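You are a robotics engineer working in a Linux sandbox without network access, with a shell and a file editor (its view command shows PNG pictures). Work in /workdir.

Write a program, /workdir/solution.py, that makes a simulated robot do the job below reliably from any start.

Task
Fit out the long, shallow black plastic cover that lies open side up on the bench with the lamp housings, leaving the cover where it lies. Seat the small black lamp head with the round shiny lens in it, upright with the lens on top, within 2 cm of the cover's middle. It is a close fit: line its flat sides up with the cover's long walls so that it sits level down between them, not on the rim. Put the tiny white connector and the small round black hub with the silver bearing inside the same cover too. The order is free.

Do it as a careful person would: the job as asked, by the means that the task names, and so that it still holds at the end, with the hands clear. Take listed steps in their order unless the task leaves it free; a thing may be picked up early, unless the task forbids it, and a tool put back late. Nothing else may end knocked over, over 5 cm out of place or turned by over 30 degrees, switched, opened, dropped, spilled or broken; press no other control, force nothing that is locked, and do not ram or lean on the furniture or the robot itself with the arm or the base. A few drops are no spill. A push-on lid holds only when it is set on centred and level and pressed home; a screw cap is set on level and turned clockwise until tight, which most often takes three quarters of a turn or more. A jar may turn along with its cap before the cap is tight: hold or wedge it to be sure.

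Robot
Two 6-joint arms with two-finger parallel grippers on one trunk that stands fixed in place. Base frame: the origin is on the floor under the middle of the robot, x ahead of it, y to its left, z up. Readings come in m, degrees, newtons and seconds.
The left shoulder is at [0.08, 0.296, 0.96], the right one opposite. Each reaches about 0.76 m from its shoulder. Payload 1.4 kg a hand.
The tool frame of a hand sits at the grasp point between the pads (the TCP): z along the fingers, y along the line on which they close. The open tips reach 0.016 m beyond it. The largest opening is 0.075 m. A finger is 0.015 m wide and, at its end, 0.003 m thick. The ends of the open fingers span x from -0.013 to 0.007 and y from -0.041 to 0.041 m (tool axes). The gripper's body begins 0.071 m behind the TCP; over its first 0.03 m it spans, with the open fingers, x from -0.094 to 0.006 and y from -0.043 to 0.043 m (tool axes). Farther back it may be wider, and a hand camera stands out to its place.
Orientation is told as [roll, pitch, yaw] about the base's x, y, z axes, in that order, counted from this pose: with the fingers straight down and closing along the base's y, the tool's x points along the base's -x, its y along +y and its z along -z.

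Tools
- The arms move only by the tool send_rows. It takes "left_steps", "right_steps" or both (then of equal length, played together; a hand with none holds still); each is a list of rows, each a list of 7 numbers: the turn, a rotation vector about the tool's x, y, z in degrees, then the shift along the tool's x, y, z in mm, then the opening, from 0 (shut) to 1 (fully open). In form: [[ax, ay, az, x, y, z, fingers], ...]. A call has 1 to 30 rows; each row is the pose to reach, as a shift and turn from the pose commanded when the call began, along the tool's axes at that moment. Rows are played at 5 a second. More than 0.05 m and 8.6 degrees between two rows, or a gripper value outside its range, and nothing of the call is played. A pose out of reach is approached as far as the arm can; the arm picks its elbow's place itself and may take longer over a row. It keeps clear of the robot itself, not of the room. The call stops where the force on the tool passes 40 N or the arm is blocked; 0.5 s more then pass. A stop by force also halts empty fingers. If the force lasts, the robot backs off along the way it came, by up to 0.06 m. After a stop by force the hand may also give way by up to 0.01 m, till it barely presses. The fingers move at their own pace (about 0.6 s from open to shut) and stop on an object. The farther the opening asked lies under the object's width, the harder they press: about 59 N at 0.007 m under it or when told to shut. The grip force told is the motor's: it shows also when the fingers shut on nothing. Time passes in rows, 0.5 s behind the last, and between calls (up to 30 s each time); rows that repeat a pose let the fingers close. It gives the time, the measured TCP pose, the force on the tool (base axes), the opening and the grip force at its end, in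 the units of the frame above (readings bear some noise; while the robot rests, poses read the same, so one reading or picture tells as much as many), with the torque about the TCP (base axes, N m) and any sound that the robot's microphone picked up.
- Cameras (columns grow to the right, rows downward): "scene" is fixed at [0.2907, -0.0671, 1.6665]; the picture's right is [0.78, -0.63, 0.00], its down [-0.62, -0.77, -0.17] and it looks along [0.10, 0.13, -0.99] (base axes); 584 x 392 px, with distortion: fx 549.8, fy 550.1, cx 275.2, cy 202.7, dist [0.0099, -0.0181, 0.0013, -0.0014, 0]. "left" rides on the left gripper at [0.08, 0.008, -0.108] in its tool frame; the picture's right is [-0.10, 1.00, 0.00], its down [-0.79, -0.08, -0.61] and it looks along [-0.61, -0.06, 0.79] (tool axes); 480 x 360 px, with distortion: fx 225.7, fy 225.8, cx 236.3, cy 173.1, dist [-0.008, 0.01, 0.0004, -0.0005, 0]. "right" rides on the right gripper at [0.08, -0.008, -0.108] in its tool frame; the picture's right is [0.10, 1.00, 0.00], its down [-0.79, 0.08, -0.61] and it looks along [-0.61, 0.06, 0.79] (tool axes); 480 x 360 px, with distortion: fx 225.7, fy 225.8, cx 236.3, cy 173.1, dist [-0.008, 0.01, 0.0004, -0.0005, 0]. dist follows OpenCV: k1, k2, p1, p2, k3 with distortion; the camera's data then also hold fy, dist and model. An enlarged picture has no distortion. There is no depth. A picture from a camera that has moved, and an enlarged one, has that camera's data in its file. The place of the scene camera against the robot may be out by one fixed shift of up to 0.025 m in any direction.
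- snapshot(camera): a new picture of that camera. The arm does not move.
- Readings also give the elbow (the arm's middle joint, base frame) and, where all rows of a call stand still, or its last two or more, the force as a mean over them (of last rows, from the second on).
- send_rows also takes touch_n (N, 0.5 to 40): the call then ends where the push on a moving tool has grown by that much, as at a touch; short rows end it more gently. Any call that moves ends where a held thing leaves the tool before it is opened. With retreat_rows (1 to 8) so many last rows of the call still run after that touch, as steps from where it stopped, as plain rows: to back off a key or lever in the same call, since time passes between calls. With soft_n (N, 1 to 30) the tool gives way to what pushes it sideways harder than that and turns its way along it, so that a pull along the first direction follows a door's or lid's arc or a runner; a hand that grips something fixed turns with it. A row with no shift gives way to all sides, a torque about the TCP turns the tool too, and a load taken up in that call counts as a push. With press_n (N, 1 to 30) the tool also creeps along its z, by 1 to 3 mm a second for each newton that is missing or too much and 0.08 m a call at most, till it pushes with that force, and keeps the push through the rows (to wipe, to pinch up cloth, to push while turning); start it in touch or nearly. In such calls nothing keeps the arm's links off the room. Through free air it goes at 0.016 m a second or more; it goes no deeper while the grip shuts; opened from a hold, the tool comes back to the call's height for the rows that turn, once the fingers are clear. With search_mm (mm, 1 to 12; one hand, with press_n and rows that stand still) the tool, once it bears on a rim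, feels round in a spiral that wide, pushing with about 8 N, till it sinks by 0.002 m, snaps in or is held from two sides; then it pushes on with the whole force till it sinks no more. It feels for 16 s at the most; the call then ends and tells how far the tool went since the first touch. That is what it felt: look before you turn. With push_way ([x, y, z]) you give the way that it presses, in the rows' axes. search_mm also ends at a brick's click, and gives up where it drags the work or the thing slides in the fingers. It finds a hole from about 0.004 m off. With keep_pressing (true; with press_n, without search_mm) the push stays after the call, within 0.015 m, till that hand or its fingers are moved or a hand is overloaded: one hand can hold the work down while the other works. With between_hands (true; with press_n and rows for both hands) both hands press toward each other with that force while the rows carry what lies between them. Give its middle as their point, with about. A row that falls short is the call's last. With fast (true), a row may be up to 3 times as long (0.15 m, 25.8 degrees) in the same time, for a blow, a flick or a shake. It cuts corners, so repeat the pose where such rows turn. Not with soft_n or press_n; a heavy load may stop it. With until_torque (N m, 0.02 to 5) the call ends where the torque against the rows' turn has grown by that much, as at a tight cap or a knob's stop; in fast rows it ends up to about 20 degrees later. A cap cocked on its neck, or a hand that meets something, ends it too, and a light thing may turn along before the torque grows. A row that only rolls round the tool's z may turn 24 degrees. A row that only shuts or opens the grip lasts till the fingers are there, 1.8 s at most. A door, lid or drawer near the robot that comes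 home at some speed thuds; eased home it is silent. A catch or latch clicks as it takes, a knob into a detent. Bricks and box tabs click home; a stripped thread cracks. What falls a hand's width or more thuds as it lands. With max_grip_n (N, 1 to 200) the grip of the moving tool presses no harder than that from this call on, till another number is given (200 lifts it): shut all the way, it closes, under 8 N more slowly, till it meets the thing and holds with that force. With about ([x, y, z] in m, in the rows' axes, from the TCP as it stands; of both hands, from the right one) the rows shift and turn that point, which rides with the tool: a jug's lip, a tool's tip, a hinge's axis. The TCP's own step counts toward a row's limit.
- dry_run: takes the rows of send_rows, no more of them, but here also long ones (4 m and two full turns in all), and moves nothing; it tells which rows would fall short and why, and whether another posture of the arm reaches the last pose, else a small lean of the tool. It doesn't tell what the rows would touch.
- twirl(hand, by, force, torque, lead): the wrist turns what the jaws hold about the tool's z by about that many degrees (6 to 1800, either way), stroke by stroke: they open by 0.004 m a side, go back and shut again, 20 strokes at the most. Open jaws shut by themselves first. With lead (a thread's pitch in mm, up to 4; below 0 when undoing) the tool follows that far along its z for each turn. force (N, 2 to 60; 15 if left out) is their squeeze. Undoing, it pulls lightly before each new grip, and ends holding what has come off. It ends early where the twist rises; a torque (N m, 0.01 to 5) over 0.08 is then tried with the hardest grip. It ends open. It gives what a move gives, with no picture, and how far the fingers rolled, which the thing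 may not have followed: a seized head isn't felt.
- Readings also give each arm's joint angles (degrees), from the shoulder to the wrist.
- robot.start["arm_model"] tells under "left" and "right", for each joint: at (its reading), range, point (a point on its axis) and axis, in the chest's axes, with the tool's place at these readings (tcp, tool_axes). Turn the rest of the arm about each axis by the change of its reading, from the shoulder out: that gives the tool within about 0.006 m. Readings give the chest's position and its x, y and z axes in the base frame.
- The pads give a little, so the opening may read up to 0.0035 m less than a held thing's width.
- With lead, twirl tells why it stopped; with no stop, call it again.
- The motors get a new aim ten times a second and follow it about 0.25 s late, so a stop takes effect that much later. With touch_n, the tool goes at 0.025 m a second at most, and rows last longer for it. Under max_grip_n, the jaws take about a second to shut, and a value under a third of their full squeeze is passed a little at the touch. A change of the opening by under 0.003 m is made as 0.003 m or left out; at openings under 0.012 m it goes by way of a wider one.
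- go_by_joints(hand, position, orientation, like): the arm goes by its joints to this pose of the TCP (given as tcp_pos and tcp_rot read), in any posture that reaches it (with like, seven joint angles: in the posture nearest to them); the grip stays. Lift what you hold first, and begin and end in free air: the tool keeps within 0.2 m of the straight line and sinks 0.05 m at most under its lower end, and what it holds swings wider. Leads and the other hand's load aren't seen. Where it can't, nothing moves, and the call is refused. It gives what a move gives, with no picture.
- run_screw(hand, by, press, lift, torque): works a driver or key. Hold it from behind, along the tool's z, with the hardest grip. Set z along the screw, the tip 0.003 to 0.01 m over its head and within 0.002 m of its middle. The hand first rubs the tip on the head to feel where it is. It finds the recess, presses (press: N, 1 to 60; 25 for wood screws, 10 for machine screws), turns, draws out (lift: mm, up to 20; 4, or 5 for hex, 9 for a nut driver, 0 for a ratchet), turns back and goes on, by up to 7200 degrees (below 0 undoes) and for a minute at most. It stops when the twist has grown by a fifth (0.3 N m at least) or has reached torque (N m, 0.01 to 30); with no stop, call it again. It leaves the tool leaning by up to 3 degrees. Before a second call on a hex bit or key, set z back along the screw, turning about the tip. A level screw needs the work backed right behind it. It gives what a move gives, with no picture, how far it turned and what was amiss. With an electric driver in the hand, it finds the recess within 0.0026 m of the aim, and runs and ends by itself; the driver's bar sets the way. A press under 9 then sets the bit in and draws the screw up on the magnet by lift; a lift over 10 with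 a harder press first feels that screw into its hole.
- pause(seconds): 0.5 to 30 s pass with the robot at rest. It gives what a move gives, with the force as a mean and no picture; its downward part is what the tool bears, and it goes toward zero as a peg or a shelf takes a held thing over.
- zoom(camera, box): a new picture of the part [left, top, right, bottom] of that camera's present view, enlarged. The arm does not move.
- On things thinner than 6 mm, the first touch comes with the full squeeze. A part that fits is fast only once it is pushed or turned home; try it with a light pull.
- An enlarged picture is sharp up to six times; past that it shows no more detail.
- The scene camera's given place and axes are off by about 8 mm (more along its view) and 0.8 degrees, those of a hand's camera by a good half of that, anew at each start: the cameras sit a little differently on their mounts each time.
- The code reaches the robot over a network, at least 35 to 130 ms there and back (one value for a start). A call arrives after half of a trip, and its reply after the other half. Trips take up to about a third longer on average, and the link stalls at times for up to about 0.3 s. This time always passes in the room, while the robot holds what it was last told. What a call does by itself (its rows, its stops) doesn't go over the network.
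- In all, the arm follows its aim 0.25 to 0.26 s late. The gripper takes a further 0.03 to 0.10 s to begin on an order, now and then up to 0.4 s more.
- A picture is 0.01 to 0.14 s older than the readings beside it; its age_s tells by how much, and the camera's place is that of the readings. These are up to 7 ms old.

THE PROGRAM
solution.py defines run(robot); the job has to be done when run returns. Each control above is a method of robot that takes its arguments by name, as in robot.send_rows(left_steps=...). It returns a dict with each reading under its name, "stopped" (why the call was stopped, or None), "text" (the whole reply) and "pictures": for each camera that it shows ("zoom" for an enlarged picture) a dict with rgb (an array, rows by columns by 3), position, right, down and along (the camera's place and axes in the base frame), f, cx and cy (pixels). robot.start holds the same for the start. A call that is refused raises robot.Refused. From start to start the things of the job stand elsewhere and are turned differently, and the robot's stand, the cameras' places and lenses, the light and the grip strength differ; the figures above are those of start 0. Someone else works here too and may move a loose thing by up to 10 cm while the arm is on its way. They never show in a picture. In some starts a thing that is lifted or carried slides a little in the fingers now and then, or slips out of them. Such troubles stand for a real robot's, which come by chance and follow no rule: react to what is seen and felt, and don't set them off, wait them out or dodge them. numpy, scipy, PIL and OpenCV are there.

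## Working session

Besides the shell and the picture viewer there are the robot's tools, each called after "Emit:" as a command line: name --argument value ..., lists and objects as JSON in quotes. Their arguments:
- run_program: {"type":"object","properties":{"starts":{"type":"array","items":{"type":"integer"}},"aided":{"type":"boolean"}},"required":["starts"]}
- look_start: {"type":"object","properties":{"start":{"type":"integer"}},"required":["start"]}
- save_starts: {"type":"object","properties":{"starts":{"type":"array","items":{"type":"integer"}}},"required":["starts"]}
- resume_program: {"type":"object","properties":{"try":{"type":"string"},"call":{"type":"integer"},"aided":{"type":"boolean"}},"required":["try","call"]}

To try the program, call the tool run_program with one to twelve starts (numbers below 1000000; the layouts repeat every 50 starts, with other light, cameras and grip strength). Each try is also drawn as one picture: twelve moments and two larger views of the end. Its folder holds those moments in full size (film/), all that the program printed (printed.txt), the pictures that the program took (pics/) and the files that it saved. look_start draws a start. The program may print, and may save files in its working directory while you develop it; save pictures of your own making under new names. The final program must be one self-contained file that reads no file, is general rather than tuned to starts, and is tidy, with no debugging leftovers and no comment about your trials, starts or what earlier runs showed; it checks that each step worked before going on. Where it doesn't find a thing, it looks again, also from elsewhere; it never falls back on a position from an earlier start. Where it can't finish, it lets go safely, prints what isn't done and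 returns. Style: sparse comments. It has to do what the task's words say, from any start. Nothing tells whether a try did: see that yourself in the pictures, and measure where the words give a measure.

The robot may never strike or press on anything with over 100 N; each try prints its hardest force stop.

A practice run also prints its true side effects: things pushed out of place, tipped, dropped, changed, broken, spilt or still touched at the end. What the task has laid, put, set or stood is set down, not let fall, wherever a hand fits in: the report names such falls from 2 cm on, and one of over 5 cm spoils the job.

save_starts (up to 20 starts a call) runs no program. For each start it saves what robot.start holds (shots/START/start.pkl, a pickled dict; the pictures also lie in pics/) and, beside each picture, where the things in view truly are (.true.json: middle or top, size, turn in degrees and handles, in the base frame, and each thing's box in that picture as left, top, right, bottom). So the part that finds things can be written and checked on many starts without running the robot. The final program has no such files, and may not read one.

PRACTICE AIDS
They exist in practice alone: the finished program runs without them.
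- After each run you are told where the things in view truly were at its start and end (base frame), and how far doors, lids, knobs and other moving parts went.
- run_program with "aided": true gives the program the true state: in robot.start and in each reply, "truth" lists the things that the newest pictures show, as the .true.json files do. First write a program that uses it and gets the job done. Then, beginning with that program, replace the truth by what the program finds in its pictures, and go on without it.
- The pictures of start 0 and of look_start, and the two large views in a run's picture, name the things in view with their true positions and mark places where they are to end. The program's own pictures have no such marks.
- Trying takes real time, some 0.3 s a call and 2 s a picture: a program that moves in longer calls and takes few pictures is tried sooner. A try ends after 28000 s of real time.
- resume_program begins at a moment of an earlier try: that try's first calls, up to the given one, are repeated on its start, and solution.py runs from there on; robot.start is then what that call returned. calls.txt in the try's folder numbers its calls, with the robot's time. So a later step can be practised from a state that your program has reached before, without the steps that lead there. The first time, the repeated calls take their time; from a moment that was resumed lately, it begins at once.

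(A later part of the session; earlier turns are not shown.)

```bash
cd /workdir; cat src/a_geometry.py src/b_shapes.py src/c_vision.py
```

```text
"""Seats the lamp head in the open cover and puts the hub and the connector in beside it.

The scene camera maps the bench and finds the parts. A hand camera finds its own true
pose in that map from the bench's speckle, and steers the hand by what it sees.
"""
from collections import namedtuple
from contextlib import contextmanager
from functools import cached_property

import cv2
import numpy as np
from scipy.spatial import ConvexHull
from scipy.spatial.transform import Rotation

MM = 0.001
DEG = np.pi / 180
BENCH = 0.75
FLOOR, RIB, RING, RIM = 3 * MM, 13 * MM, 17 * MM, 22 * MM
FULL_OPENING = 75 * MM
SIDE = {"left": 1, "right": -1}


class Setback(Exception):
    """A step did not go as planned: look again and plan anew."""


# ---------------------------------------------------------------- geometry

def pose(rotation=None, position=(0, 0, 0)):
    T = np.eye(4)
    if rotation is not None:
        T[:3, :3] = rotation
    T[:3, 3] = position
    return T


def turn(vector):
    return Rotation.from_rotvec(vector).as_matrix()


def turn_between(A, B):
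    """Rotation vector from pose A to pose B, in base axes."""
    return Rotation.from_matrix(B[:3, :3] @ A[:3, :3].T).as_rotvec()


def inverse(T):
    return np.linalg.inv(T)


def apply(T, points):
    return np.asarray(points) @ T[:3, :3].T + T[:3, 3]


def shifted(T, shift):
    return pose(T[:3, :3], T[:3, 3] + shift)


def raised(T, height):
    return shifted(T, (0, 0, height))


def nudged(T, twists):
    """T turned about its own origin and shifted by each twist (turn, shift), in base axes."""
    twists = np.asarray(twists)
    out = np.tile(np.eye(4), twists.shape[:-1] + (1, 1))
    out[..., :3, :3] = turn(twists[..., :3]) @ T[:3, :3]
    out[..., :3, 3] = T[:3, 3] + twists[..., 3:]
    return out


def between(A, B, share):
    return nudged(A, share * np.r_[turn_between(A, B), B[:3, 3] - A[:3, 3]])


def upright(x, y, yaw, z=BENCH):
    return pose(turn([0, 0, yaw]), (x, y, z))


def yaw_of(T):
    return np.arctan2(T[1, 0] - T[0, 1], T[0, 0] + T[1, 1])


def tilt_of(T):
    return np.arccos(np.clip(T[2, 2], -1, 1))


def wrapped(angle, period=2 * np.pi):
    return (angle + period / 2) % period - period / 2


def distance(A, B):
    return np.linalg.norm(A[:3, 3] - B[:3, 3])


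def first(pair):
    return pair[0]


def skew(v):
    return np.cross(np.eye(3), v)


def spread(tilt=0.0, yaw=0.0, across=0.0, height=0.0):
    """Covariance of a twist, from standard deviations in degrees and mm."""
    return np.diag(np.square([tilt * DEG, tilt * DEG, yaw * DEG, across * MM, across * MM, height * MM]))


def recentred(cov, arm):
    """The same uncertainty told about a point that lies `arm` away."""
    A = np.eye(6)
    A[3:, :3] = -skew(arm)
    return A @ cov @ A.T


FINGERS_DOWN = np.diag([-1.0, 1.0, -1.0])


def tool_pose(position, heading, lean, roll=0.0):
    """The fingers point down, leaning by `lean` toward `heading`, and close across that."""
    return pose(Rotation.from_euler("xyz", [roll, -lean, heading]).as_matrix() @ FINGERS_DOWN, position)


def angles_of(T):
    return Rotation.from_matrix(T[:3, :3] @ FINGERS_DOWN).as_euler("xyz")


# ---------------------------------------------------------------- arm kinematics

SHOULDER_OFFSET, UPPER_ARM, FOREARM, WRIST = 0.02, 0.264, 0.2522, 0.074
TCP_FROM_WRIST = np.array([0.044, 0.0, 0.1663])


def arm_base(hand):
    return np.array([0.06, 0.3 * SIDE[hand], 0.96])


def joints_for(hand, T):
    """Azimuth, shoulder, elbow, wrist pitch, swing and roll for a tool pose, and the arm's span."""
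    wrist = T[:3, 3] - T[:3, :3] @ TCP_FROM_WRIST - arm_base(hand)
    azimuth = np.arctan2(wrist[1], wrist[0])
    local = turn([0, 0, -azimuth]) @ T[:3, :3] @ FINGERS_DOWN
    pitch, swing, roll = Rotation.from_matrix(local).as_euler("YXZ")
    out = np.hypot(wrist[0], wrist[1]) - SHOULDER_OFFSET + WRIST * np.sin(pitch)
    up = wrist[2] + WRIST * np.cos(pitch)
    span = np.hypot(out, up)
    at_shoulder = np.arccos(np.clip((UPPER_ARM**2 + span**2 - FOREARM**2) / (2 * UPPER_ARM * span), -1, 1))
    at_elbow = np.arccos(np.clip((UPPER_ARM**2 + FOREARM**2 - span**2) / (2 * UPPER_ARM * FOREARM), -1, 1))
    shoulder, elbow = np.arctan2(up, out) + at_shoulder, np.pi - at_elbow
    return np.array([azimuth, shoulder, elbow, pitch + shoulder - elbow, swing, roll]), span


def pose_for(hand, joints):
    azimuth, shoulder, elbow, bend, swing, roll = joints
    pitch = bend - shoulder + elbow
    out = UPPER_ARM * np.cos(shoulder) + FOREARM * np.cos(shoulder - elbow) - WRIST * np.sin(pitch)
    up = UPPER_ARM * np.sin(shoulder) + FOREARM * np.sin(shoulder - elbow) - WRIST * np.cos(pitch)
    about = turn([0, 0, azimuth])
    R = about @ Rotation.from_euler("YXZ", [pitch, swing, roll]).as_matrix() @ FINGERS_DOWN
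    return pose(R, arm_base(hand) + about @ [out + SHOULDER_OFFSET, 0, up] + R @ TCP_FROM_WRIST)


def strain(hand, T):
    """0 for an easy posture, 1 at the edge of what the arm does well, more beyond it."""
    (_, _, elbow, bend, swing, roll), span = joints_for(hand, T)
    return max(0.0, (span - 0.46) / 0.04, (elbow / DEG - 135) / 18, (bend / DEG + 4) / 12,
               (abs(swing) / DEG - 35) / 30, (abs(roll) / DEG - 60) / 48)


# ---------------------------------------------------------------- shapes (in mm)

def circle(radius, x=0.0, n=16):
    a = np.arange(n) * 2 * np.pi / n
    return np.c_[x + radius * np.cos(a), radius * np.sin(a)]


def oblong(half_x, half_y, corner=0.0, n=2, x=0.0):
    """A rectangle whose corners are cut (n = 2) or rounded (n > 2)."""
    quarters = enumerate([(1, 1), (-1, 1), (-1, -1), (1, -1)])
    return np.array([(x + sx * (half_x - corner) + corner * np.cos(a), sy * (half_y - corner) + corner * np.sin(a))
                     for k, (sx, sy) in quarters for a in (k + np.linspace(0, 1, n)) * np.pi / 2])


def at_height(outline, z):
    return np.c_[outline, np.full(len(outline), z)]


def loop(outline, z, sign=0):
    """Edges round an outline; the sign is 1 where the inside is lighter, -1 where it is darker."""
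    points = at_height(outline, z)
    return [(a, b, sign) for a, b in zip(points, np.roll(points, -1, 0))]


def uprights(outline, low, high):
    return [(a, b, 0) for a, b in zip(at_height(outline, low), at_height(outline, high))]


def prism(outline, low, high):
    return np.r_[at_height(outline, low), at_height(outline, high)]


class Shape:
    """Edges to match in a picture, and convex solids that hide what lies behind them."""

    def __init__(self, edges, solids, piece=14, white=False):
        self.white = white
        cut = []
        for a, b, sign in edges:
            if np.linalg.norm(b - a) > 0.5:
                points = np.linspace(a, b, max(1, round(np.linalg.norm(b - a) / piece)) + 1) * MM
                cut += [((p, q), sign) for p, q in zip(points, points[1:])]
        self.edges = np.array([edge for edge, _ in cut])
        self.signs = np.array([sign for _, sign in cut])
        self.solids = [points * MM for points in solids]
        self.faces = [np.unique(ConvexHull(points).equations.round(6), axis=0) for points in self.solids]

    def hides(self, T, points, eye):
        points, eye = apply(inverse(T), points), apply(inverse(T), eye)
        rays = (eye - points) / np.linalg.norm(eye - points, axis=1, keepdims=True)
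        hidden = np.zeros(len(points), bool)
        for faces in self.faces:
            rate = rays @ faces[:, :3].T + 1e-12
            meet = -(points @ faces[:, :3].T + faces[:, 3] + 0.2 * MM) / rate
            hidden |= np.where(rate < 0, meet, 0).max(1) < np.where(rate > 0, meet, np.inf).min(1)
        return hidden


def cover_shape():
    outer, inner = oblong(100, 35, 21, 4), oblong(97, 32, 18, 4)
    ring, post, rib = circle(20, 60), circle(4.8, -70, 8), oblong(50, 1, x=-15)
    edges = (loop(outer, 21.3) + loop(oblong(97.5, 32.5, 18.5, 4), 21.7, -1) + loop(ring, 17, 1)
             + loop(circle(16, 60), 17, -1) + loop(post, 18, 1) + loop(rib, 13, 1))
    walls = [prism(np.array([outer[k], outer[k - 1], inner[k - 1], inner[k]]), 0, 20.5) for k in range(len(outer))]
    return Shape(edges, walls + [prism(ring, 0, 17), prism(post, 0, 18)])


def lamp_shape():
    body, bezel = oblong(27.8, 27.8, 4.8), circle(25, n=20)
    edges = (loop(body, 4) + loop(body, 45) + uprights(body, 4, 45) + loop(bezel, 56)
             + loop(circle(20.6, n=20), 51.5, 1))
    return Shape(edges, [np.r_[prism(body, 0, 45), at_height(oblong(24, 24, 4), 51)]])


def hub_shape():
    flange, body, bearing = circle(20), circle(15.3), circle(11)
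    edges = loop(flange, 0, -1) + loop(flange, 7.7) + loop(body, 22) + loop(bearing, 28.7, 1) * 3
    return Shape(edges, [prism(flange, 0, 7.7), prism(body, 0, 22), prism(bearing, 0, 28.7)])


def connector_shape():
    return Shape([], [prism(oblong(8.5, 6), 0, 6)])


def hand_shape(opening):
    edges, solids = [], []
    for side in (-1, 1):
        def point(thickness, z, x=6.0):
            return np.array([x, side * (opening / MM / 2 + thickness), z])
        outline = [point(0.3, -14), point(0, 15.5), point(1.8, 15.5), point(6.2, -10.8), point(23.2, -52.8)]
        edges += [(a, b, 0) for a, b in zip(outline, outline[1:])] + [(outline[1], outline[2], 0)] * 3
        solids.append(np.array(outline + [point(0, -53), point(0, 15.5, -3), point(0, -53, -75), point(23, -53, -75)]))
    return Shape(edges, solids + [prism(oblong(50, opening / MM / 2 + 30, x=-44), -100, -53)], piece=9)


SHAPES = {"cover": cover_shape(), "lamp": lamp_shape(), "hub": hub_shape(), "connector": connector_shape()}


# ---------------------------------------------------------------- pictures

def blurred(image, sigma):
    return cv2.GaussianBlur(image, (0, 0), sigma)


def disc(radius):
    return cv2.getStructuringElement(cv2.MORPH_ELLIPSE, (2 * int(radius) + 1,) * 2)


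class View:
    """A picture without distortion, and the pose of the camera that took it."""

    def __init__(self, rgb, f, centre, T, times=1):
        self.rgb, self.f, self.centre, self.T = rgb.astype(np.float32), f, np.asarray(centre), T
        self.size, self.times = rgb.shape[1::-1], times
        self.light = np.log(self.rgb @ np.full(3, 1 / 3, np.float32) + 8)
        self.doubt = spread()
        self.slopes = {}

    @classmethod
    def of(cls, picture):
        axes = Rotation.from_matrix(np.c_[picture["right"], picture["down"], picture["along"]]).as_matrix()
        rgb, f, cx, cy = picture["rgb"], picture["f"], picture["cx"] - 0.5, picture["cy"] - 0.5
        if "dist" in picture:
            lens, ideal = (np.array([[f, 0, cx], [0, fy, cy], [0, 0, 1]]) for fy in (picture.get("fy", f), f))
            maps = cv2.initUndistortRectifyMap(lens, np.array(picture["dist"], float), None, ideal,
                                               rgb.shape[1::-1], cv2.CV_32FC1)
            rgb = cv2.remap(rgb, *maps, cv2.INTER_CUBIC, borderMode=cv2.BORDER_REPLICATE)
        return cls(rgb, f, (cx, cy), pose(axes, picture["position"]))

    @property
    def eye(self):
        return self.T[:3, 3]

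    def project(self, points):
        local = apply(inverse(self.T), points)
        return local[..., :2] / np.maximum(local[..., 2:], 0.01) * self.f + self.centre

    def shows(self, points, margin=2):
        pixels = self.project(points)
        return np.all((pixels > margin) & (pixels < np.subtract(self.size, 1 + margin)), axis=-1)

    def rays(self, pixels):
        return np.insert((pixels - self.centre) / self.f, 2, 1, axis=-1) @ self.T[:3, :3].T

    def on_level(self, pixels, z):
        rays = self.rays(pixels)
        return self.eye + rays * (z - self.eye[2]) / np.minimum(rays[..., 2:], -1e-3)

    def homography(self, z):
        """From (x, y) on the level plane at height z to pixels."""
        back = inverse(self.T)[:3]
        lens = np.array([[self.f, 0, self.centre[0]], [0, self.f, self.centre[1]], [0, 0, 1]])
        return lens @ np.c_[back[:, 0], back[:, 1], back[:, 2] * z + back[:, 3]]

    @cached_property
    def whiteness(self):
        """Like the light, but less for what is yellowish, such as the bench's wood."""
        red, _, blue = cv2.split(np.log(self.rgb + 8))
        return blue - 2.5 * np.maximum(red - blue, 0)

    def slope(self, sigma, white):
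        sigma = 0.7 * 1.5 ** int(np.clip(round(np.log(sigma / 0.7) / np.log(1.5)), 0, 6))
        if (sigma, white) not in self.slopes:
            soft = blurred(self.whiteness if white else self.light, sigma)
            parts = [cv2.Sobel(soft, -1, *order, scale=sigma / 8) for order in ((1, 0), (0, 1))]
            self.slopes[sigma, white] = cv2.merge(parts)
        return self.slopes[sigma, white]

    def silhouette(self, shape, T):
        mask = np.zeros(self.size[::-1], np.uint8)
        for solid in shape.solids:
            cv2.fillConvexPoly(mask, cv2.convexHull(self.project(apply(T, solid)).round().astype(np.int32)), 1)
        return mask


def tints(rgb):
    """How much more blue than yellow, and more green than red, a colour is."""
    red, green, blue = cv2.split(np.log(rgb + 8))
    return blue - (red + green) / 2, green - red


def snapshot(robot, camera):
    return View.of(robot.snapshot(camera=camera)["pictures"][camera])


def zoom(robot, camera, box):
    return View.of(robot.zoom(camera=camera, box=[int(v) for v in box])["pictures"]["zoom"])


def close_up(robot, camera, view, shape, T, margin):
    """An enlarged picture of a thing that `view` shows, or the view itself if there is no gain."""
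    pixels = view.project(apply(T, np.concatenate(shape.solids)))
    pad = margin * view.f / distance(view.T, T)
    ends = np.array([pixels.min(0) - pad, pixels.max(0) + pad]) / view.times
    size = np.array(view.size) / view.times
    half = np.maximum((ends[1] - ends[0]) / size, 1 / 6).max() * size / 2
    if half[0] > 0.48 * size[0]:
        return view
    middle = np.clip(ends.mean(0), half, size - half)
    near = zoom(robot, camera, [*(middle - half), *(middle + half)])
    near.T, near.doubt = view.T, view.doubt
    return near


def stitched(whole, tiles, times):
    """One sharp picture from enlarged parts, each brought to the exposure of the whole."""
    size, f, centre = np.multiply(whole.size, times), whole.f * times, (whole.centre + 0.5) * times - 0.5
    coarse = cv2.resize(whole.rgb, size)
    total, weight = coarse * 1e-3, np.full(size[::-1], 1e-3, np.float32)
    for tile in tiles:
        scale = f / tile.f
        corner = centre - scale * tile.centre
        low = np.maximum(corner, 0).astype(int)
        high = np.minimum(corner + scale * np.array(tile.size), size).astype(int)
        region = np.s_[low[1]:high[1], low[0]:high[0]]
        inset = cv2.distanceTransform(np.pad(np.ones(np.subtract(tile.size[::-1], 4), np.uint8), 2), cv2.DIST_L2, 3)
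        part, share = (cv2.warpAffine(image, np.c_[scale * np.eye(2), corner - low], high - low)
                       for image in (tile.rgb, inset))
        usable = (share > 2) & (part[..., 1] < 200) & (coarse[region][..., 1] < 200)
        gain = (coarse[region][..., 1][usable].sum() + 1) / (part[..., 1][usable].sum() + 1)
        total[region] += np.where(part > 245, np.maximum(part * gain, coarse[region]), part * gain) * share[..., None]
        weight[region] += share
    return View(total / weight[..., None], f, centre, whole.T, times)


def mosaic(robot, camera, times):
    whole = snapshot(robot, camera)
    size = np.array(whole.size)
    part = size * 1.07 / times
    corners = [(size - part) * (i, j) / (times - 1) for j in range(times) for i in range(times)]
    return stitched(whole, [zoom(robot, camera, [*corner, *(corner + part)]) for corner in corners], times)


class Raster:
    """A top-down grid over the space in front of the robot."""

    def __init__(self, cell):
        self.cell, self.origin = cell, np.array([0.16, -0.5])
        self.size = (round(0.8 / cell), round(1.2 / cell))
        self.to_metres = np.array([[cell, 0, self.origin[0]], [0, cell, self.origin[1]], [0, 0, 1]])

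    def index(self, points):
        return (np.asarray(points)[..., :2] - self.origin) / self.cell

    def position(self, index):
        return self.origin + np.asarray(index) * self.cell

    def read(self, image, points):
        index = np.clip(self.index(points).round().astype(int), 0, np.subtract(self.size, 1))
        return image[index[..., 1], index[..., 0]]

    def rectify(self, view, image, z, outside=None):
        border = {"borderMode": cv2.BORDER_REPLICATE} if outside is None else {"borderValue": outside}
        return cv2.warpPerspective(image, view.homography(z) @ self.to_metres, self.size,
                                   flags=cv2.INTER_LINEAR | cv2.WARP_INVERSE_MAP, **border)

    def smooth(self, view, image, z):
        pixels_per_cell = self.cell * view.f / (view.eye[2] - z)
        return self.rectify(view, blurred(image, max(0.5, 0.4 * pixels_per_cell)), z)

    def seen(self, view, z):
        return self.project(view, np.ones(view.size[::-1], np.uint8), z)

    def project(self, view, mask, z):
        """The cells at height z that fall on a picture's mask."""
        u, v = np.arange(view.size[0]), np.arange(view.size[1])[:, None]
        right, down, along = view.T[2, :3]
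        falling = (u - view.centre[0]) * right + (v - view.centre[1]) * down + view.f * along < -0.1 * view.f
        return self.rectify(view, (mask & falling).astype(np.uint8), z, outside=0) > 0

    def outline(self, T, outline):
        mask = np.zeros(self.size[::-1], np.uint8)
        corners = self.index(apply(T, at_height(outline, 0) * MM))
        return cv2.fillConvexPoly(mask, corners.round().astype(np.int32), 1) > 0


FINE, COARSE = Raster(0.8 * MM), Raster(2 * MM)


# ---------------------------------------------------------------- matching shapes

def light_outline(view, shape, T):
    """The edges of a convex white thing as this view sees them: its silhouette."""
    corners = shape.solids[0]
    order = cv2.convexHull(view.project(apply(T, corners)).astype(np.float32), clockwise=True, returnPoints=False)
    points = corners[order.ravel()] / MM
    return Shape([(a, b, 1) for a, b in zip(points, np.roll(points, -1, 0))], [], piece=3, white=True)


def visible_edges(view, shape, T, others=()):
    middles = apply(T, shape.edges.mean(1))
    visible = view.shows(middles, 5)
    for other, where in [(shape, T), *others]:
        visible &= ~other.hides(where, middles, view.eye)
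    return visible


def edge_scores(view, shape, visible, poses, blur):
    """For each pose, how clearly the picture shows the shape's edges there (up to 1)."""
    edges, signs = shape.edges[visible], shape.signs[visible]
    lengths = np.linalg.norm(edges[:, 1] - edges[:, 0], axis=1)
    local = (inverse(view.T) @ poses)[:, :3].astype(np.float32)
    x, y, z = (local @ np.insert(edges.reshape(-1, 3), 3, 1, axis=1).T.astype(np.float32)).transpose(1, 0, 2)
    u, v = x / z * float(view.f) + float(view.centre[0]), y / z * float(view.f) + float(view.centre[1])
    run_u, run_v = u[:, 1::2] - u[:, ::2], v[:, 1::2] - v[:, ::2]
    slope = view.slope(blur * view.f / np.linalg.norm(poses[0, :3, 3] - view.eye), shape.white)
    found = sum(cv2.remap(slope, u[:, ::2] + share * run_u, v[:, ::2] + share * run_v, cv2.INTER_LINEAR)
                for share in (0.1, 0.3, 0.5, 0.7, 0.9)) / 5
    across = (found[..., 0] * run_v - found[..., 1] * run_u) / (np.hypot(run_u, run_v) + 1e-6)
    contrast = np.where(signs == 0, np.abs(across), across * signs)
    return (contrast / (np.abs(contrast) + (0.15 if shape.white else 0.04))) @ lengths / (lengths.sum() + 1e-9)


def search(score, T, cov, trust=150):
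    """The likeliest pose near T and its score, by sampling that narrows down from the covariance."""
    random = np.random.default_rng(0)
    values, axes = np.linalg.eigh(cov)
    basis = (axes * np.sqrt(np.abs(values)))[:, values > 1e-10]
    best, scatter = np.zeros(basis.shape[1]), np.eye(basis.shape[1]) * 1.5
    for count, blur in [(300, 1.5), (150, 1.5), (150, 1.0), (100, 1.0), (80, 1.0), (80, 0.7)] + [(60, 0.7)] * 4:
        trials = np.r_[[best], random.multivariate_normal(best, scatter, count * len(best))]
        scores = score(nudged(T, trials @ basis.T), blur * MM)
        order = np.argsort(0.5 * np.square(trials).sum(1) - trust * scores)
        best, elite = trials[order[0]], trials[order[:6 * len(best)]]
        scatter = (elite - best).T @ (elite - best) / len(elite) + 0.05 * scatter
    return nudged(T, basis @ best), scores[order[0]]


def fit(view, name, T, cov, others=()):
    """The thing's pose in the view, and its score; 0 where too little of it shows."""
    shape = light_outline(view, SHAPES[name], T) if name == "connector" else SHAPES[name]
    visible = visible_edges(view, shape, T, others)
    if visible.sum() < 10:
        return T, 0.0
    return search(lambda poses, blur: edge_scores(view, shape, visible, poses, blur), T, cov)


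# ---------------------------------------------------------------- finding things

def peaks(image, count, radius):
    image = image.astype(np.float32)
    for _ in range(count):
        _, value, _, where = cv2.minMaxLoc(image)
        if value <= 0:
            return
        yield where
        cv2.circle(image, where, int(radius), 0, -1)


def mean_over(image, mask):
    return cv2.filter2D(image, -1, mask.astype(np.float32) / mask.sum())


def light_discs(view, z, radius, area):
    """Places where a light disc of that radius lies in a dark ring."""
    x, y = np.mgrid[-16:17, -16:17] * COARSE.cell
    r, angle = np.hypot(x, y), np.arctan2(x, y)
    light = COARSE.smooth(view, view.light, z)
    sectors = [abs(wrapped(angle - k * np.pi / 2)) < np.pi / 4 for k in range(4)]
    steps = [mean_over(light, sector & (r < radius - MM) & (r > radius / 3))
             - mean_over(light, sector & (abs(r - radius - 4 * MM) < 2 * MM)) for sector in sectors]
    return [COARSE.position(p) for p in peaks((np.mean(steps, 0) + np.min(steps, 0)) * area, 3, 10)]


def white_specks(view, area):
    """Places where a white thing about a centimetre wide lies on something darker."""
    white = cv2.morphologyEx(FINE.smooth(view, np.exp(view.whiteness), BENCH + 5 * MM), cv2.MORPH_CLOSE, disc(2))
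    small, large = (cv2.morphologyEx(white, cv2.MORPH_OPEN, disc(radius)) for radius in (4, 11))
    standing_out = blurred(cv2.resize(small - large, COARSE.size, interpolation=cv2.INTER_AREA), 2)
    return [COARSE.position(p) for p in peaks(standing_out * area, 3, 8)]


def bluish_oblongs(view, half_x, half_y, area, band=12 * MM):
    """Places and turns at which an oblong is bluer than a band on each of its sides."""
    blueness = tints(COARSE.smooth(view, view.rgb, BENCH + 15 * MM))[0]
    image = blurred(np.clip(blueness - np.median(blueness[area]), 0, 0.1), 1)[::2, ::2]
    cell = 2 * COARSE.cell
    reach = int(np.hypot(half_x + band, half_y + band) / cell)
    y, x = np.mgrid[-reach:reach + 1, -reach:reach + 1] * cell
    yaws, scores = np.arange(48) * np.pi / 48, []
    for yaw in yaws:
        u, v = x * np.cos(yaw) + y * np.sin(yaw), y * np.cos(yaw) - x * np.sin(yaw)
        inside = (abs(u) < half_x) & (abs(v) < half_y)
        around = (abs(u) < half_x + band) & (abs(v) < half_y + band) & ~inside
        sides = np.array([mean_over(image, around & side) for side in (u > half_x, u < -half_x, v > half_y, v < -half_y)])
        scores.append(mean_over(image, inside) - (sides.mean(0) + sides.max(0)) / 2)
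    best = np.argmax(scores, 0)
    return [(COARSE.position(2 * np.array(p)), yaws[best[p[1], p[0]]])
            for p in peaks(np.max(scores, 0) * area[::2, ::2], 3, half_y / cell)]


def guesses(view, name, area):
    """Rough poses at which the thing may lie."""
    if name == "cover":
        return [upright(*xy, yaw + flip) for xy, yaw in bluish_oblongs(view, 99 * MM, 35 * MM, area) for flip in (0, np.pi)]
    if name == "connector":
        return [upright(*xy, yaw * DEG) for xy in white_specks(view, area) for yaw in range(0, 180, 30)]
    if name == "hub":
        return [upright(*xy, 0) for xy in light_discs(view, BENCH + 29 * MM, 11 * MM, area)]
    return [upright(*xy, yaw * DEG) for xy in light_discs(view, BENCH + 52 * MM, 20.6 * MM, area) for yaw in (0, 30, 60)]
```

```bash
cd /workdir; cat src/d_bench.py src/e_arm.py src/f_scene.py
```

```text
# ---------------------------------------------------------------- the bench

def grown(mask, radius):
    return cv2.dilate(mask.astype(np.uint8), disc(radius)) > 0


def shrunk(mask, radius):
    return ~grown(~mask, radius)


def blobs(mask):
    """The connected parts of a mask, largest first."""
    count, labels, stats, _ = cv2.connectedComponentsWithStats(mask.astype(np.uint8), connectivity=4)
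    return [labels == k + 1 for k in np.argsort(-stats[1:, cv2.CC_STAT_AREA])[:min(count - 1, 8)]]


def hull(mask):
    points = cv2.findNonZero(mask.astype(np.uint8))
    return cv2.fillConvexPoly(np.zeros(mask.shape, np.uint8), cv2.convexHull(points), 1) > 0


def gaps_to(mask):
    return cv2.distanceTransform((~mask).astype(np.uint8), cv2.DIST_L2, 5).clip(0, 500) * COARSE.cell


class Bench:
    """The mat as the scene camera shows it: its extent, its speckle and what stands on it."""

    def __init__(self, view):
        light = FINE.smooth(view, view.light, BENCH)
        self.speckle = light - blurred(light, 16)
        grain = cv2.resize(np.abs(blurred(light, 1.3) - blurred(light, 5)), COARSE.size, interpolation=cv2.INTER_AREA)
        grainy = cv2.medianBlur((grain > 0.012).astype(np.uint8), 13) > 0
        self.seen = shrunk(COARSE.seen(view, BENCH), 1)
        colour = blurred(COARSE.smooth(view, view.rgb, BENCH), 1.2)
        channels = [*tints(colour), np.log(colour.mean(2) + 8)]
        dark = channels[2] < np.percentile(channels[2][self.seen & grainy], 60)
        blue, green, light = (c - np.median(c[self.seen & grainy & dark]) for c in channels)
        plain = (abs(blue) < 0.1) & (abs(green) < 0.07) & (light < 0.8) & self.seen
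        mats = blobs(shrunk(plain & grainy, 5))
        if not mats:
            raise Setback("the bench's mat is not in view")
        self.mat = hull(grown(mats[0], 7) & plain)
        self.coloured = grown(shrunk(((abs(blue) > 0.2) | (abs(green) > 0.15)) & self.mat & self.seen, 2), 3)
        self.usable = self.mat & self.seen

    def leave_out(self, mask):
        self.usable = shrunk(self.mat & self.seen & ~self.coloured & ~mask, 1)

    def render(self, view):
        """The speckle as this view should show it, and where that is known."""
        big = np.array([[3, 0, 1], [0, 3, 1], [0, 0, 1]]) @ view.homography(BENCH)
        picture = cv2.warpPerspective(self.speckle, big @ FINE.to_metres, (3 * view.size[0], 3 * view.size[1]))
        known = cv2.warpPerspective(self.usable.astype(np.uint8), view.homography(BENCH) @ COARSE.to_metres, view.size)
        pixels = np.stack(np.meshgrid(*map(np.arange, view.size)), -1)
        steep = (pixels - view.centre) @ view.T[2, :2] / view.f + view.T[2, 2] < -0.2
        return cv2.resize(picture, view.size, interpolation=cv2.INTER_AREA), (known > 0) & steep


def detail(image, mask):
    weight = mask.astype(np.float32)
    fine, broad = (blurred(image * weight, sigma) / (blurred(weight, sigma) + 1e-3) for sigma in (1.0, 5.0))
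    return (fine - broad) * weight


def matched_patches(view, bench, hidden, reach, half=14):
    """Points of the mat, and the pixels at which the view shows them."""
    expected, known = bench.render(view)
    known &= ~hidden
    expected, picture = detail(expected, known), detail(view.light, known if reach < 12 else ~hidden)
    picture = np.pad(picture, reach)
    filled = cv2.blur(known.astype(np.float32), (2 * half + 1,) * 2)[half:-half:10, half:-half:10] > 0.7
    spots = np.argwhere(filled) * 10 + half
    here, there = [], []
    for y, x in spots[::1 + len(spots) // 200]:
        window = picture[y - half:y + half + 1 + 2 * reach, x - half:x + half + 1 + 2 * reach]
        match = cv2.matchTemplate(window, expected[y - half:y + half + 1, x - half:x + half + 1], cv2.TM_CCOEFF_NORMED)
        _, top, _, (i, j) = cv2.minMaxLoc(match)
        if top > 0.55 and 0 < min(i, j) and max(i, j) < 2 * reach:
            before, after = match[[j, j - 1], [i - 1, i]], match[[j, j + 1], [i + 1, i]]
            here.append((x, y))
            there.append(np.array([x + i, y + j]) - reach + (before - after) / (2 * (before + after - 2 * top) - 1e-9))
    return view.on_level(np.reshape(here, (-1, 2)), BENCH), np.reshape(there, (-1, 2))


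def locate(view, bench, hidden):
    """Corrects the view's pose and doubt by the mat's speckle. Tells whether that worked."""
    prior, doubt, twist = view.T, view.doubt, np.zeros(6)
    stiffness, random = np.linalg.inv(doubt), np.random.default_rng(0)
    unsure = np.sqrt(doubt[:3, :3].trace() + doubt[3:, 3:].trace() / 0.2**2) * view.f
    for reach in ((50, 16, 6, 4) if unsure > 16 else (26, 8, 4) if unsure > 6 else (11, 4)):
        points, pixels = matched_patches(view, bench, hidden, reach)
        if len(points) < 12:
            break
        noise = max(1.0, reach / 14)
        now = view.project(points)
        moved = [apply(inverse(T), points) for T in nudged(prior, twist + 1e-5 * np.eye(6))]
        slopes = np.stack([p[:, :2] / p[:, 2:] * view.f + view.centre - now for p in moved], -1) / 1e-5
        wanted = pixels - now + slopes @ twist

        def solve(chosen, noise=noise, slopes=slopes, wanted=wanted):
            J, r = slopes[chosen].reshape(-1, 6) / noise, wanted[chosen].ravel() / noise
            cov = np.linalg.inv(J.T @ J + stiffness)
            x = cov @ J.T @ r
            return x, cov, np.linalg.norm(slopes @ x - wanted, axis=1) < 1.5 * noise

        agree = max((solve(random.choice(len(points), 4))[2] for _ in range(150 if reach > 6 else 20)), key=np.sum)
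        for _ in range(3):
            twist, cov, agree = solve(agree)
        if agree.sum() < max(12, 0.25 * len(points)):
            break
        view.T = nudged(prior, twist)
    else:
        view.doubt = cov + spread(tilt=0.15, yaw=0.15, across=0.3, height=0.3)
        return True
    view.T = prior
    return False


class Housings:
    """Where the tall dark-blue lamp housings stand, or may stand unseen behind one."""

    def __init__(self):
        self.blue, self.clear = (np.zeros(COARSE.size[::-1], bool) for _ in range(2))

    @property
    def mask(self):
        return self.blue & ~self.clear

    def add(self, view, bench, hidden):
        size = np.array(view.size) // view.times
        blueness = blurred(tints(cv2.resize(view.rgb, size, interpolation=cv2.INTER_AREA))[0], 1.2)
        on_mat = COARSE.seen(view, BENCH) & bench.usable
        blueness -= np.median(COARSE.rectify(view, cv2.resize(blueness, view.size), BENCH)[on_mat]) if on_mat.any() else 0
        free = ~cv2.resize(hidden.astype(np.uint8), size).astype(bool)
        shapes = np.zeros(size[::-1], bool)
        for blob in blobs(shrunk((blueness > 0.14) & free, 2)):
            if (blueness[blob] > 0.22).sum() > 100:
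                shapes |= hull(grown(blob, 3))
        shapes = cv2.resize(shapes.astype(np.uint8), view.size) > 0
        self.blue |= COARSE.project(view, shapes, BENCH + 5 * MM)
        self.clear |= shrunk(COARSE.project(view, ~shapes & ~hidden, BENCH + 5 * MM), 2)


# ---------------------------------------------------------------- the arms

BRISK, SLOW, GENTLE = 28 * MM, 14 * MM, 5 * MM
# Height of the fingertips on a part, its width, the jaws' opening while it is held (at least),
# before it is taken and after it is let go, and their force.
Grip = namedtuple("Grip", "tips width least opening release force")
GRIPS = {"lamp": Grip(26 * MM, 56 * MM, 40 * MM, 75 * MM, 68 * MM, 40),
         "hub": Grip(12 * MM, 31 * MM, 17 * MM, 52 * MM, 44 * MM, 30),
         "connector": Grip(0.0, 12 * MM, 3 * MM, 32 * MM, 20 * MM, 10)}


def steps_along(path, pace, angle=6 * DEG):
    for A, B in zip(path, path[1:]):
        count = int(max(distance(A, B) / pace, np.linalg.norm(turn_between(A, B)) / angle)) + 1
        yield from (between(A, B, k / count) for k in range(1, count + 1))


class Arm:
    """Moves one hand to poses in the bench's map, whatever its motors read."""

    def __init__(self, robot, hand):
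        self.robot, self.hand = robot, hand
        self.take_reading(robot.start)
        self.command = self.read
        self.mount = inverse(self.read) @ View.of(robot.start["pictures"][hand]).T
        self.twist, self.offset = np.eye(3), np.zeros(3)
        self.doubt = spread(tilt=3.5, yaw=3.5, across=14, height=12)
        # Each joint's command must lead by its sag, and by its friction in the way that it moves.
        self.sag, self.way = np.zeros(6), np.zeros(6)
        self.friction = np.array([0.2, 0.8, 0.35, 0.18, 0.18, 0.18]) * DEG
        self.jaws = 1.0
        self.load = self.grip = None

    def take_reading(self, reply):
        roll, pitch, yaw = np.radians(reply[self.hand + "_tcp_rot"])
        self.read = tool_pose(reply[self.hand + "_tcp_pos"], yaw, -pitch, roll)
        self.opening = reply[self.hand + "_opening"]

    @property
    def pose(self):
        return pose(self.read[:3, :3] @ self.twist, self.read[:3, 3] + self.offset)

    def as_read(self, T):
        return pose(T[:3, :3] @ self.twist.T, T[:3, 3] - self.offset)

    def joints(self, T):
        return joints_for(self.hand, T)[0]

    def strain(self, T):
        return strain(self.hand, self.as_read(T))

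    def station(self, azimuth, heading=0.0, lean=25 * DEG):
        """A pose high above everything on the bench."""
        position = arm_base(self.hand) + [0.3 * np.cos(azimuth), 0.3 * np.sin(azimuth), 0.06]
        return tool_pose(position, azimuth + heading, lean)

    def azimuth_of(self, T):
        x, y, _ = T[:3, 3] - arm_base(self.hand)
        return np.arctan2(y, x)

    def send(self, commands, **options):
        for first in range(0, len(commands), 30):
            batch = commands[first:first + 30]
            moves = [inverse(self.command) @ T for T in batch]
            rows = [[*Rotation.from_matrix(M[:3, :3]).as_rotvec(degrees=True).tolist(), *(M[:3, 3] / MM).tolist(),
                     float(self.jaws)] for M in moves]
            before = self.read
            reply = self.robot.send_rows(**{self.hand + "_steps": rows}, **options)
            self.take_reading(reply)
            way, angle = distance(before, self.read) / MM, np.linalg.norm(turn_between(before, self.read)) / DEG
            slip, drift = 0.2 + way / 200 + angle / 40, 1 + way / 30 + angle / 15
            self.doubt = self.doubt + spread(tilt=slip, yaw=slip, across=drift, height=0.7 * drift)
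            self.command = self.read if reply["stopped"] else batch[-1]
            self.check_grip()
            if reply["stopped"]:
                raise Setback(f"the {self.hand} arm stopped: {reply['stopped']}")

    def check_grip(self):
        if self.load and self.opening < GRIPS[self.load].least:
            lost, self.load = self.load, None
            raise Setback(f"the {lost} is not in the hand")

    def follow(self, path, pace=SLOW, free=True):
        """Runs through the poses. Moves in free air also teach the joints' sag and friction."""
        start = anchor = self.joints(self.read)
        lead, commands = self.joints(self.command) - start, [self.command]
        for T in steps_along([self.read] + [self.as_read(T) for T in path], pace):
            q = self.joints(T)
            moving = abs(q - anchor) > 0.08 * DEG
            self.way, anchor = np.where(moving, np.sign(q - anchor), self.way), np.where(moving, q, anchor)
            lead = np.where(moving, self.sag + self.way * self.friction, lead)
            commands.append(pose_for(self.hand, q + lead))
        self.send(list(steps_along(commands, 48 * MM, 8 * DEG)) + commands[-1:])
        if free:
            short = np.clip(q - self.joints(self.read), -0.8 * DEG, 0.8 * DEG) * (abs(anchor - start) > 0.5 * DEG)
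            self.sag += 0.4 * short
            self.friction[:2] = np.clip(self.friction + 0.15 * self.way * short, 0.1 * DEG, 1.2 * DEG)[:2]

    def trim(self, point, shift):
        """Moves a point of the hand a little sideways by the wrist alone, which sticks least."""
        q = self.joints(self.command)
        here, *there = (apply(pose_for(self.hand, q + 1e-3 * dq), point)[:2] for dq in [0, *np.eye(6)[3:5]])
        step = np.r_[0, 0, 0, np.linalg.solve(np.transpose(there - here) / 1e-3, shift[:2]), 0]
        way = np.where(abs(step) > 0.1 * DEG, np.sign(step), self.way)
        self.send([pose_for(self.hand, q + step + (way - self.way) * self.friction)] * 2)
        self.way = way

    def relax(self):
        """Stops pressing on whatever the hand touches, without moving."""
        self.way = np.zeros(6)
        self.send([pose_for(self.hand, self.joints(self.read) + self.sag)] * 2)

    def set_jaws(self, opening, **options):
        self.jaws = np.clip(opening / FULL_OPENING, 0, 1)
        self.send([self.command] * 5, **options)

    def swing_to(self, azimuth):
        here = self.azimuth_of(self.pose)
        count = int(abs(azimuth - here) / (15 * DEG)) + 2
        self.follow([self.station(a) for a in np.linspace(here, azimuth, count)], BRISK)

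    def park(self):
        """From a pose that is clear of the things, out of the scene camera's way."""
        aside = SIDE[self.hand] * 45 * DEG
        self.swing_to(aside)
        self.command = self.as_read(self.station(aside))
        reply = self.robot.go_by_joints(hand=self.hand, position=self.command[:3, 3].tolist(),
                                        orientation=np.degrees(angles_of(self.command)).tolist())
        self.take_reading(reply)

    def calibrate(self):
        """Finds how the camera sits on the hand from how it sees the fingers."""
        shots = []
        for opening in (0.0, FULL_OPENING / 2, FULL_OPENING):
            self.set_jaws(opening)
            view, shape = zoom(self.robot, self.hand, [125, 115, 355, 287]), hand_shape(self.opening)
            view.T = self.mount
            shots.append((view, shape, view.shows(shape.edges.mean(1), 5)))
        hand, score = search(lambda poses, blur: np.mean([edge_scores(*shot, poses, blur) for shot in shots], 0),
                             pose(), spread(tilt=0.2, yaw=0.2, across=4.5, height=4.5), trust=300)
        self.mount = inverse(hand) @ self.mount
        return score

    def in_the_way(self):
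        parts = [(hand_shape(self.opening), self.pose)]
        return parts + [(SHAPES[self.load], self.pose @ self.grip)] if self.load else parts

    def hidden_in(self, view, things=()):
        """The pixels of a hand picture that show the hand, its load or one of the things."""
        return grown(sum(view.silhouette(*part) for part in [*self.in_the_way(), *things]) > 0, 5)

    def look(self, bench, things):
        """A hand picture with its true pose; that pose also corrects the hand's own."""
        view = snapshot(self.robot, self.hand)
        view.T = self.pose @ self.mount
        arm = view.eye - self.pose[:3, 3]
        view.doubt = recentred(self.doubt, arm)
        if locate(view, bench, self.hidden_in(view, things)):
            self.correct(view.T @ inverse(self.mount))
            self.doubt = recentred(view.doubt, -arm)
        return view

    def correct(self, T):
        self.twist, self.offset = self.read[:3, :3].T @ T[:3, :3], T[:3, 3] - self.read[:3, 3]


# ---------------------------------------------------------------- the scene

PARTS = ("connector", "hub", "lamp")
HEIGHT = {"connector": 6 * MM, "hub": 29 * MM, "lamp": 56 * MM}
ROUGHLY = {"cover": spread(yaw=2, across=3), "lamp": spread(yaw=10, across=2),
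           "hub": spread(across=2), "connector": spread(yaw=12, across=1.5)}
NEARLY = {"cover": spread(yaw=1, across=2), "lamp": spread(yaw=2, across=2),
          "hub": spread(across=2), "connector": spread(yaw=4, across=1.5, height=1)}
CONVINCING = {"cover": 0.5, "lamp": 0.5, "hub": 0.42, "connector": 0.4}
LEVEL_IN_COVER = {"connector": FLOOR, "hub": RIB, "lamp": RIB}


def askew(name, tilt, height):
    """The uncertainty of a thing that may lie tilted, while the place of its top is known."""
    return recentred(spread(tilt=tilt, height=height), np.array([0, 0, -HEIGHT[name]]))


class Scene:
    """What lies where, in the scene camera's map."""

    def __init__(self, robot):
        self.robot, self.things, self.housings = robot, {}, Housings()
        self.bench = self.camera_rise = None

    def shapes(self, but=None):
        return [(SHAPES[name], T) for name, T in self.things.items() if name != but]

    def in_cover(self, T):
        return inverse(self.things["cover"]) @ T

    def is_inside(self, T):
        return "cover" in self.things and np.all(abs(self.in_cover(T)[:2, 3]) < (95 * MM, 30 * MM))

    def is_done(self, name):
        if name not in self.things or not self.is_inside(self.things[name]):
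            return False
        T = self.in_cover(self.things[name])
        x, y, z = T[:3, 3]
        if name == "lamp":
            lens = apply(T, (0, 0, HEIGHT[name]))
            square = abs(wrapped(yaw_of(T), np.pi / 2)) < 7 * DEG
            return abs(lens[0]) < 17 * MM and abs(lens[1]) < 9 * MM and z < 18 * MM and tilt_of(T) < 6 * DEG and square
        # Until the lamp head is in, the others have to leave room for it.
        lamp_is_in = "lamp" in self.things and self.is_inside(self.things["lamp"])
        if name == "hub":
            return z < 21 * MM and (lamp_is_in or not -38 * MM < x < 54 * MM)
        return z < 15 * MM and (lamp_is_in or abs(y) > 11 * MM or not -34 * MM < x < 48 * MM)

    def is_loose(self, name):
        """Whether a part lies in or on the cover, where it need not be level."""
        return name != "cover" and "cover" in self.things and np.all(
            abs(self.in_cover(self.things[name])[:2, 3]) < np.add((100 * MM, 35 * MM), GRIPS[name].width / 2 - 3 * MM))

    def leeway(self, name):
        """How far a thing may be from where it was last seen."""
        return NEARLY[name] + askew(name, 2, 1.5) if self.is_loose(name) else NEARLY[name]

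    def track(self, view, name):
        """Looks for a thing where it was last."""
        T = self.things[name]
        if not self.is_loose(name):
            T = upright(*T[:2, 3], yaw_of(T))
        T, score = fit(view, name, T, self.leeway(name), self.shapes(but=name))
        if score > CONVINCING[name]:
            self.things[name] = T
        elif not (name in PARTS and self.is_done(name) and self.is_screened(view, name)):
            del self.things[name]

    def find(self, view, name, hidden=()):
        """Looks for a thing all over the bench."""
        area = grown(self.bench.mat, 35 if name == "cover" else 15) | (grown(self.bench.mat, 70) & ~self.bench.seen)
        area &= COARSE.seen(view, BENCH)
        if name != "cover":
            for shape, T in [*self.shapes(but="cover"), *hidden]:
                area &= ~grown(COARSE.project(view, view.silhouette(shape, T) > 0, BENCH + HEIGHT[name]), 1)
        found = []
        for T in guesses(view, name, area):
            cov, ray = ROUGHLY[name], np.r_[0, 0, 0, (T[:3, 3] - view.eye) / (view.eye[2] - BENCH)]
            if self.camera_rise is None:
                cov = cov + np.outer(ray, ray) * (20 * MM) ** 2
            elif name != "cover" and self.is_inside(T):
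                T, cov = shifted(T, -ray[3:] * LEVEL_IN_COVER[name]), cov + askew(name, 10, 2)
            found.append(fit(view, name, T, cov, [*self.shapes(), *hidden]))
        T, score = max(found, key=lambda item: item[1], default=(None, 0.0))
        if score > CONVINCING[name]:
            self.things[name] = T

    def missing(self):
        return [name for name in SHAPES if name not in self.things]

    def survey(self):
        view = mosaic(self.robot, "scene", 3)
        if self.camera_rise is None:
            # The cover's known size tells how high the camera truly hangs.
            self.bench = Bench(view)
            self.find(view, "cover")
            self.camera_rise = BENCH - self.things["cover"][2, 3] if self.things else 0.0
        view.T = raised(view.T, self.camera_rise)
        self.bench = Bench(view)
        for name in SHAPES:
            if name in self.things:
                self.track(view, name)
        for name in self.missing():
            self.find(view, name)
        covered = sum((view.silhouette(*part) for part in self.shapes()), np.zeros(view.size[::-1], np.uint8))
        self.bench.leave_out(grown(COARSE.project(view, covered > 0, BENCH), 2))
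        self.housings.add(view, self.bench, covered > 0)

    def is_screened(self, view, name):
        corners = apply(self.things[name], SHAPES[name].solids[-1])
        hidden = [shape.hides(T, corners, view.eye) for shape, T in self.shapes(but=name)]
        return np.any(hidden) or not view.shows(corners).all()
```

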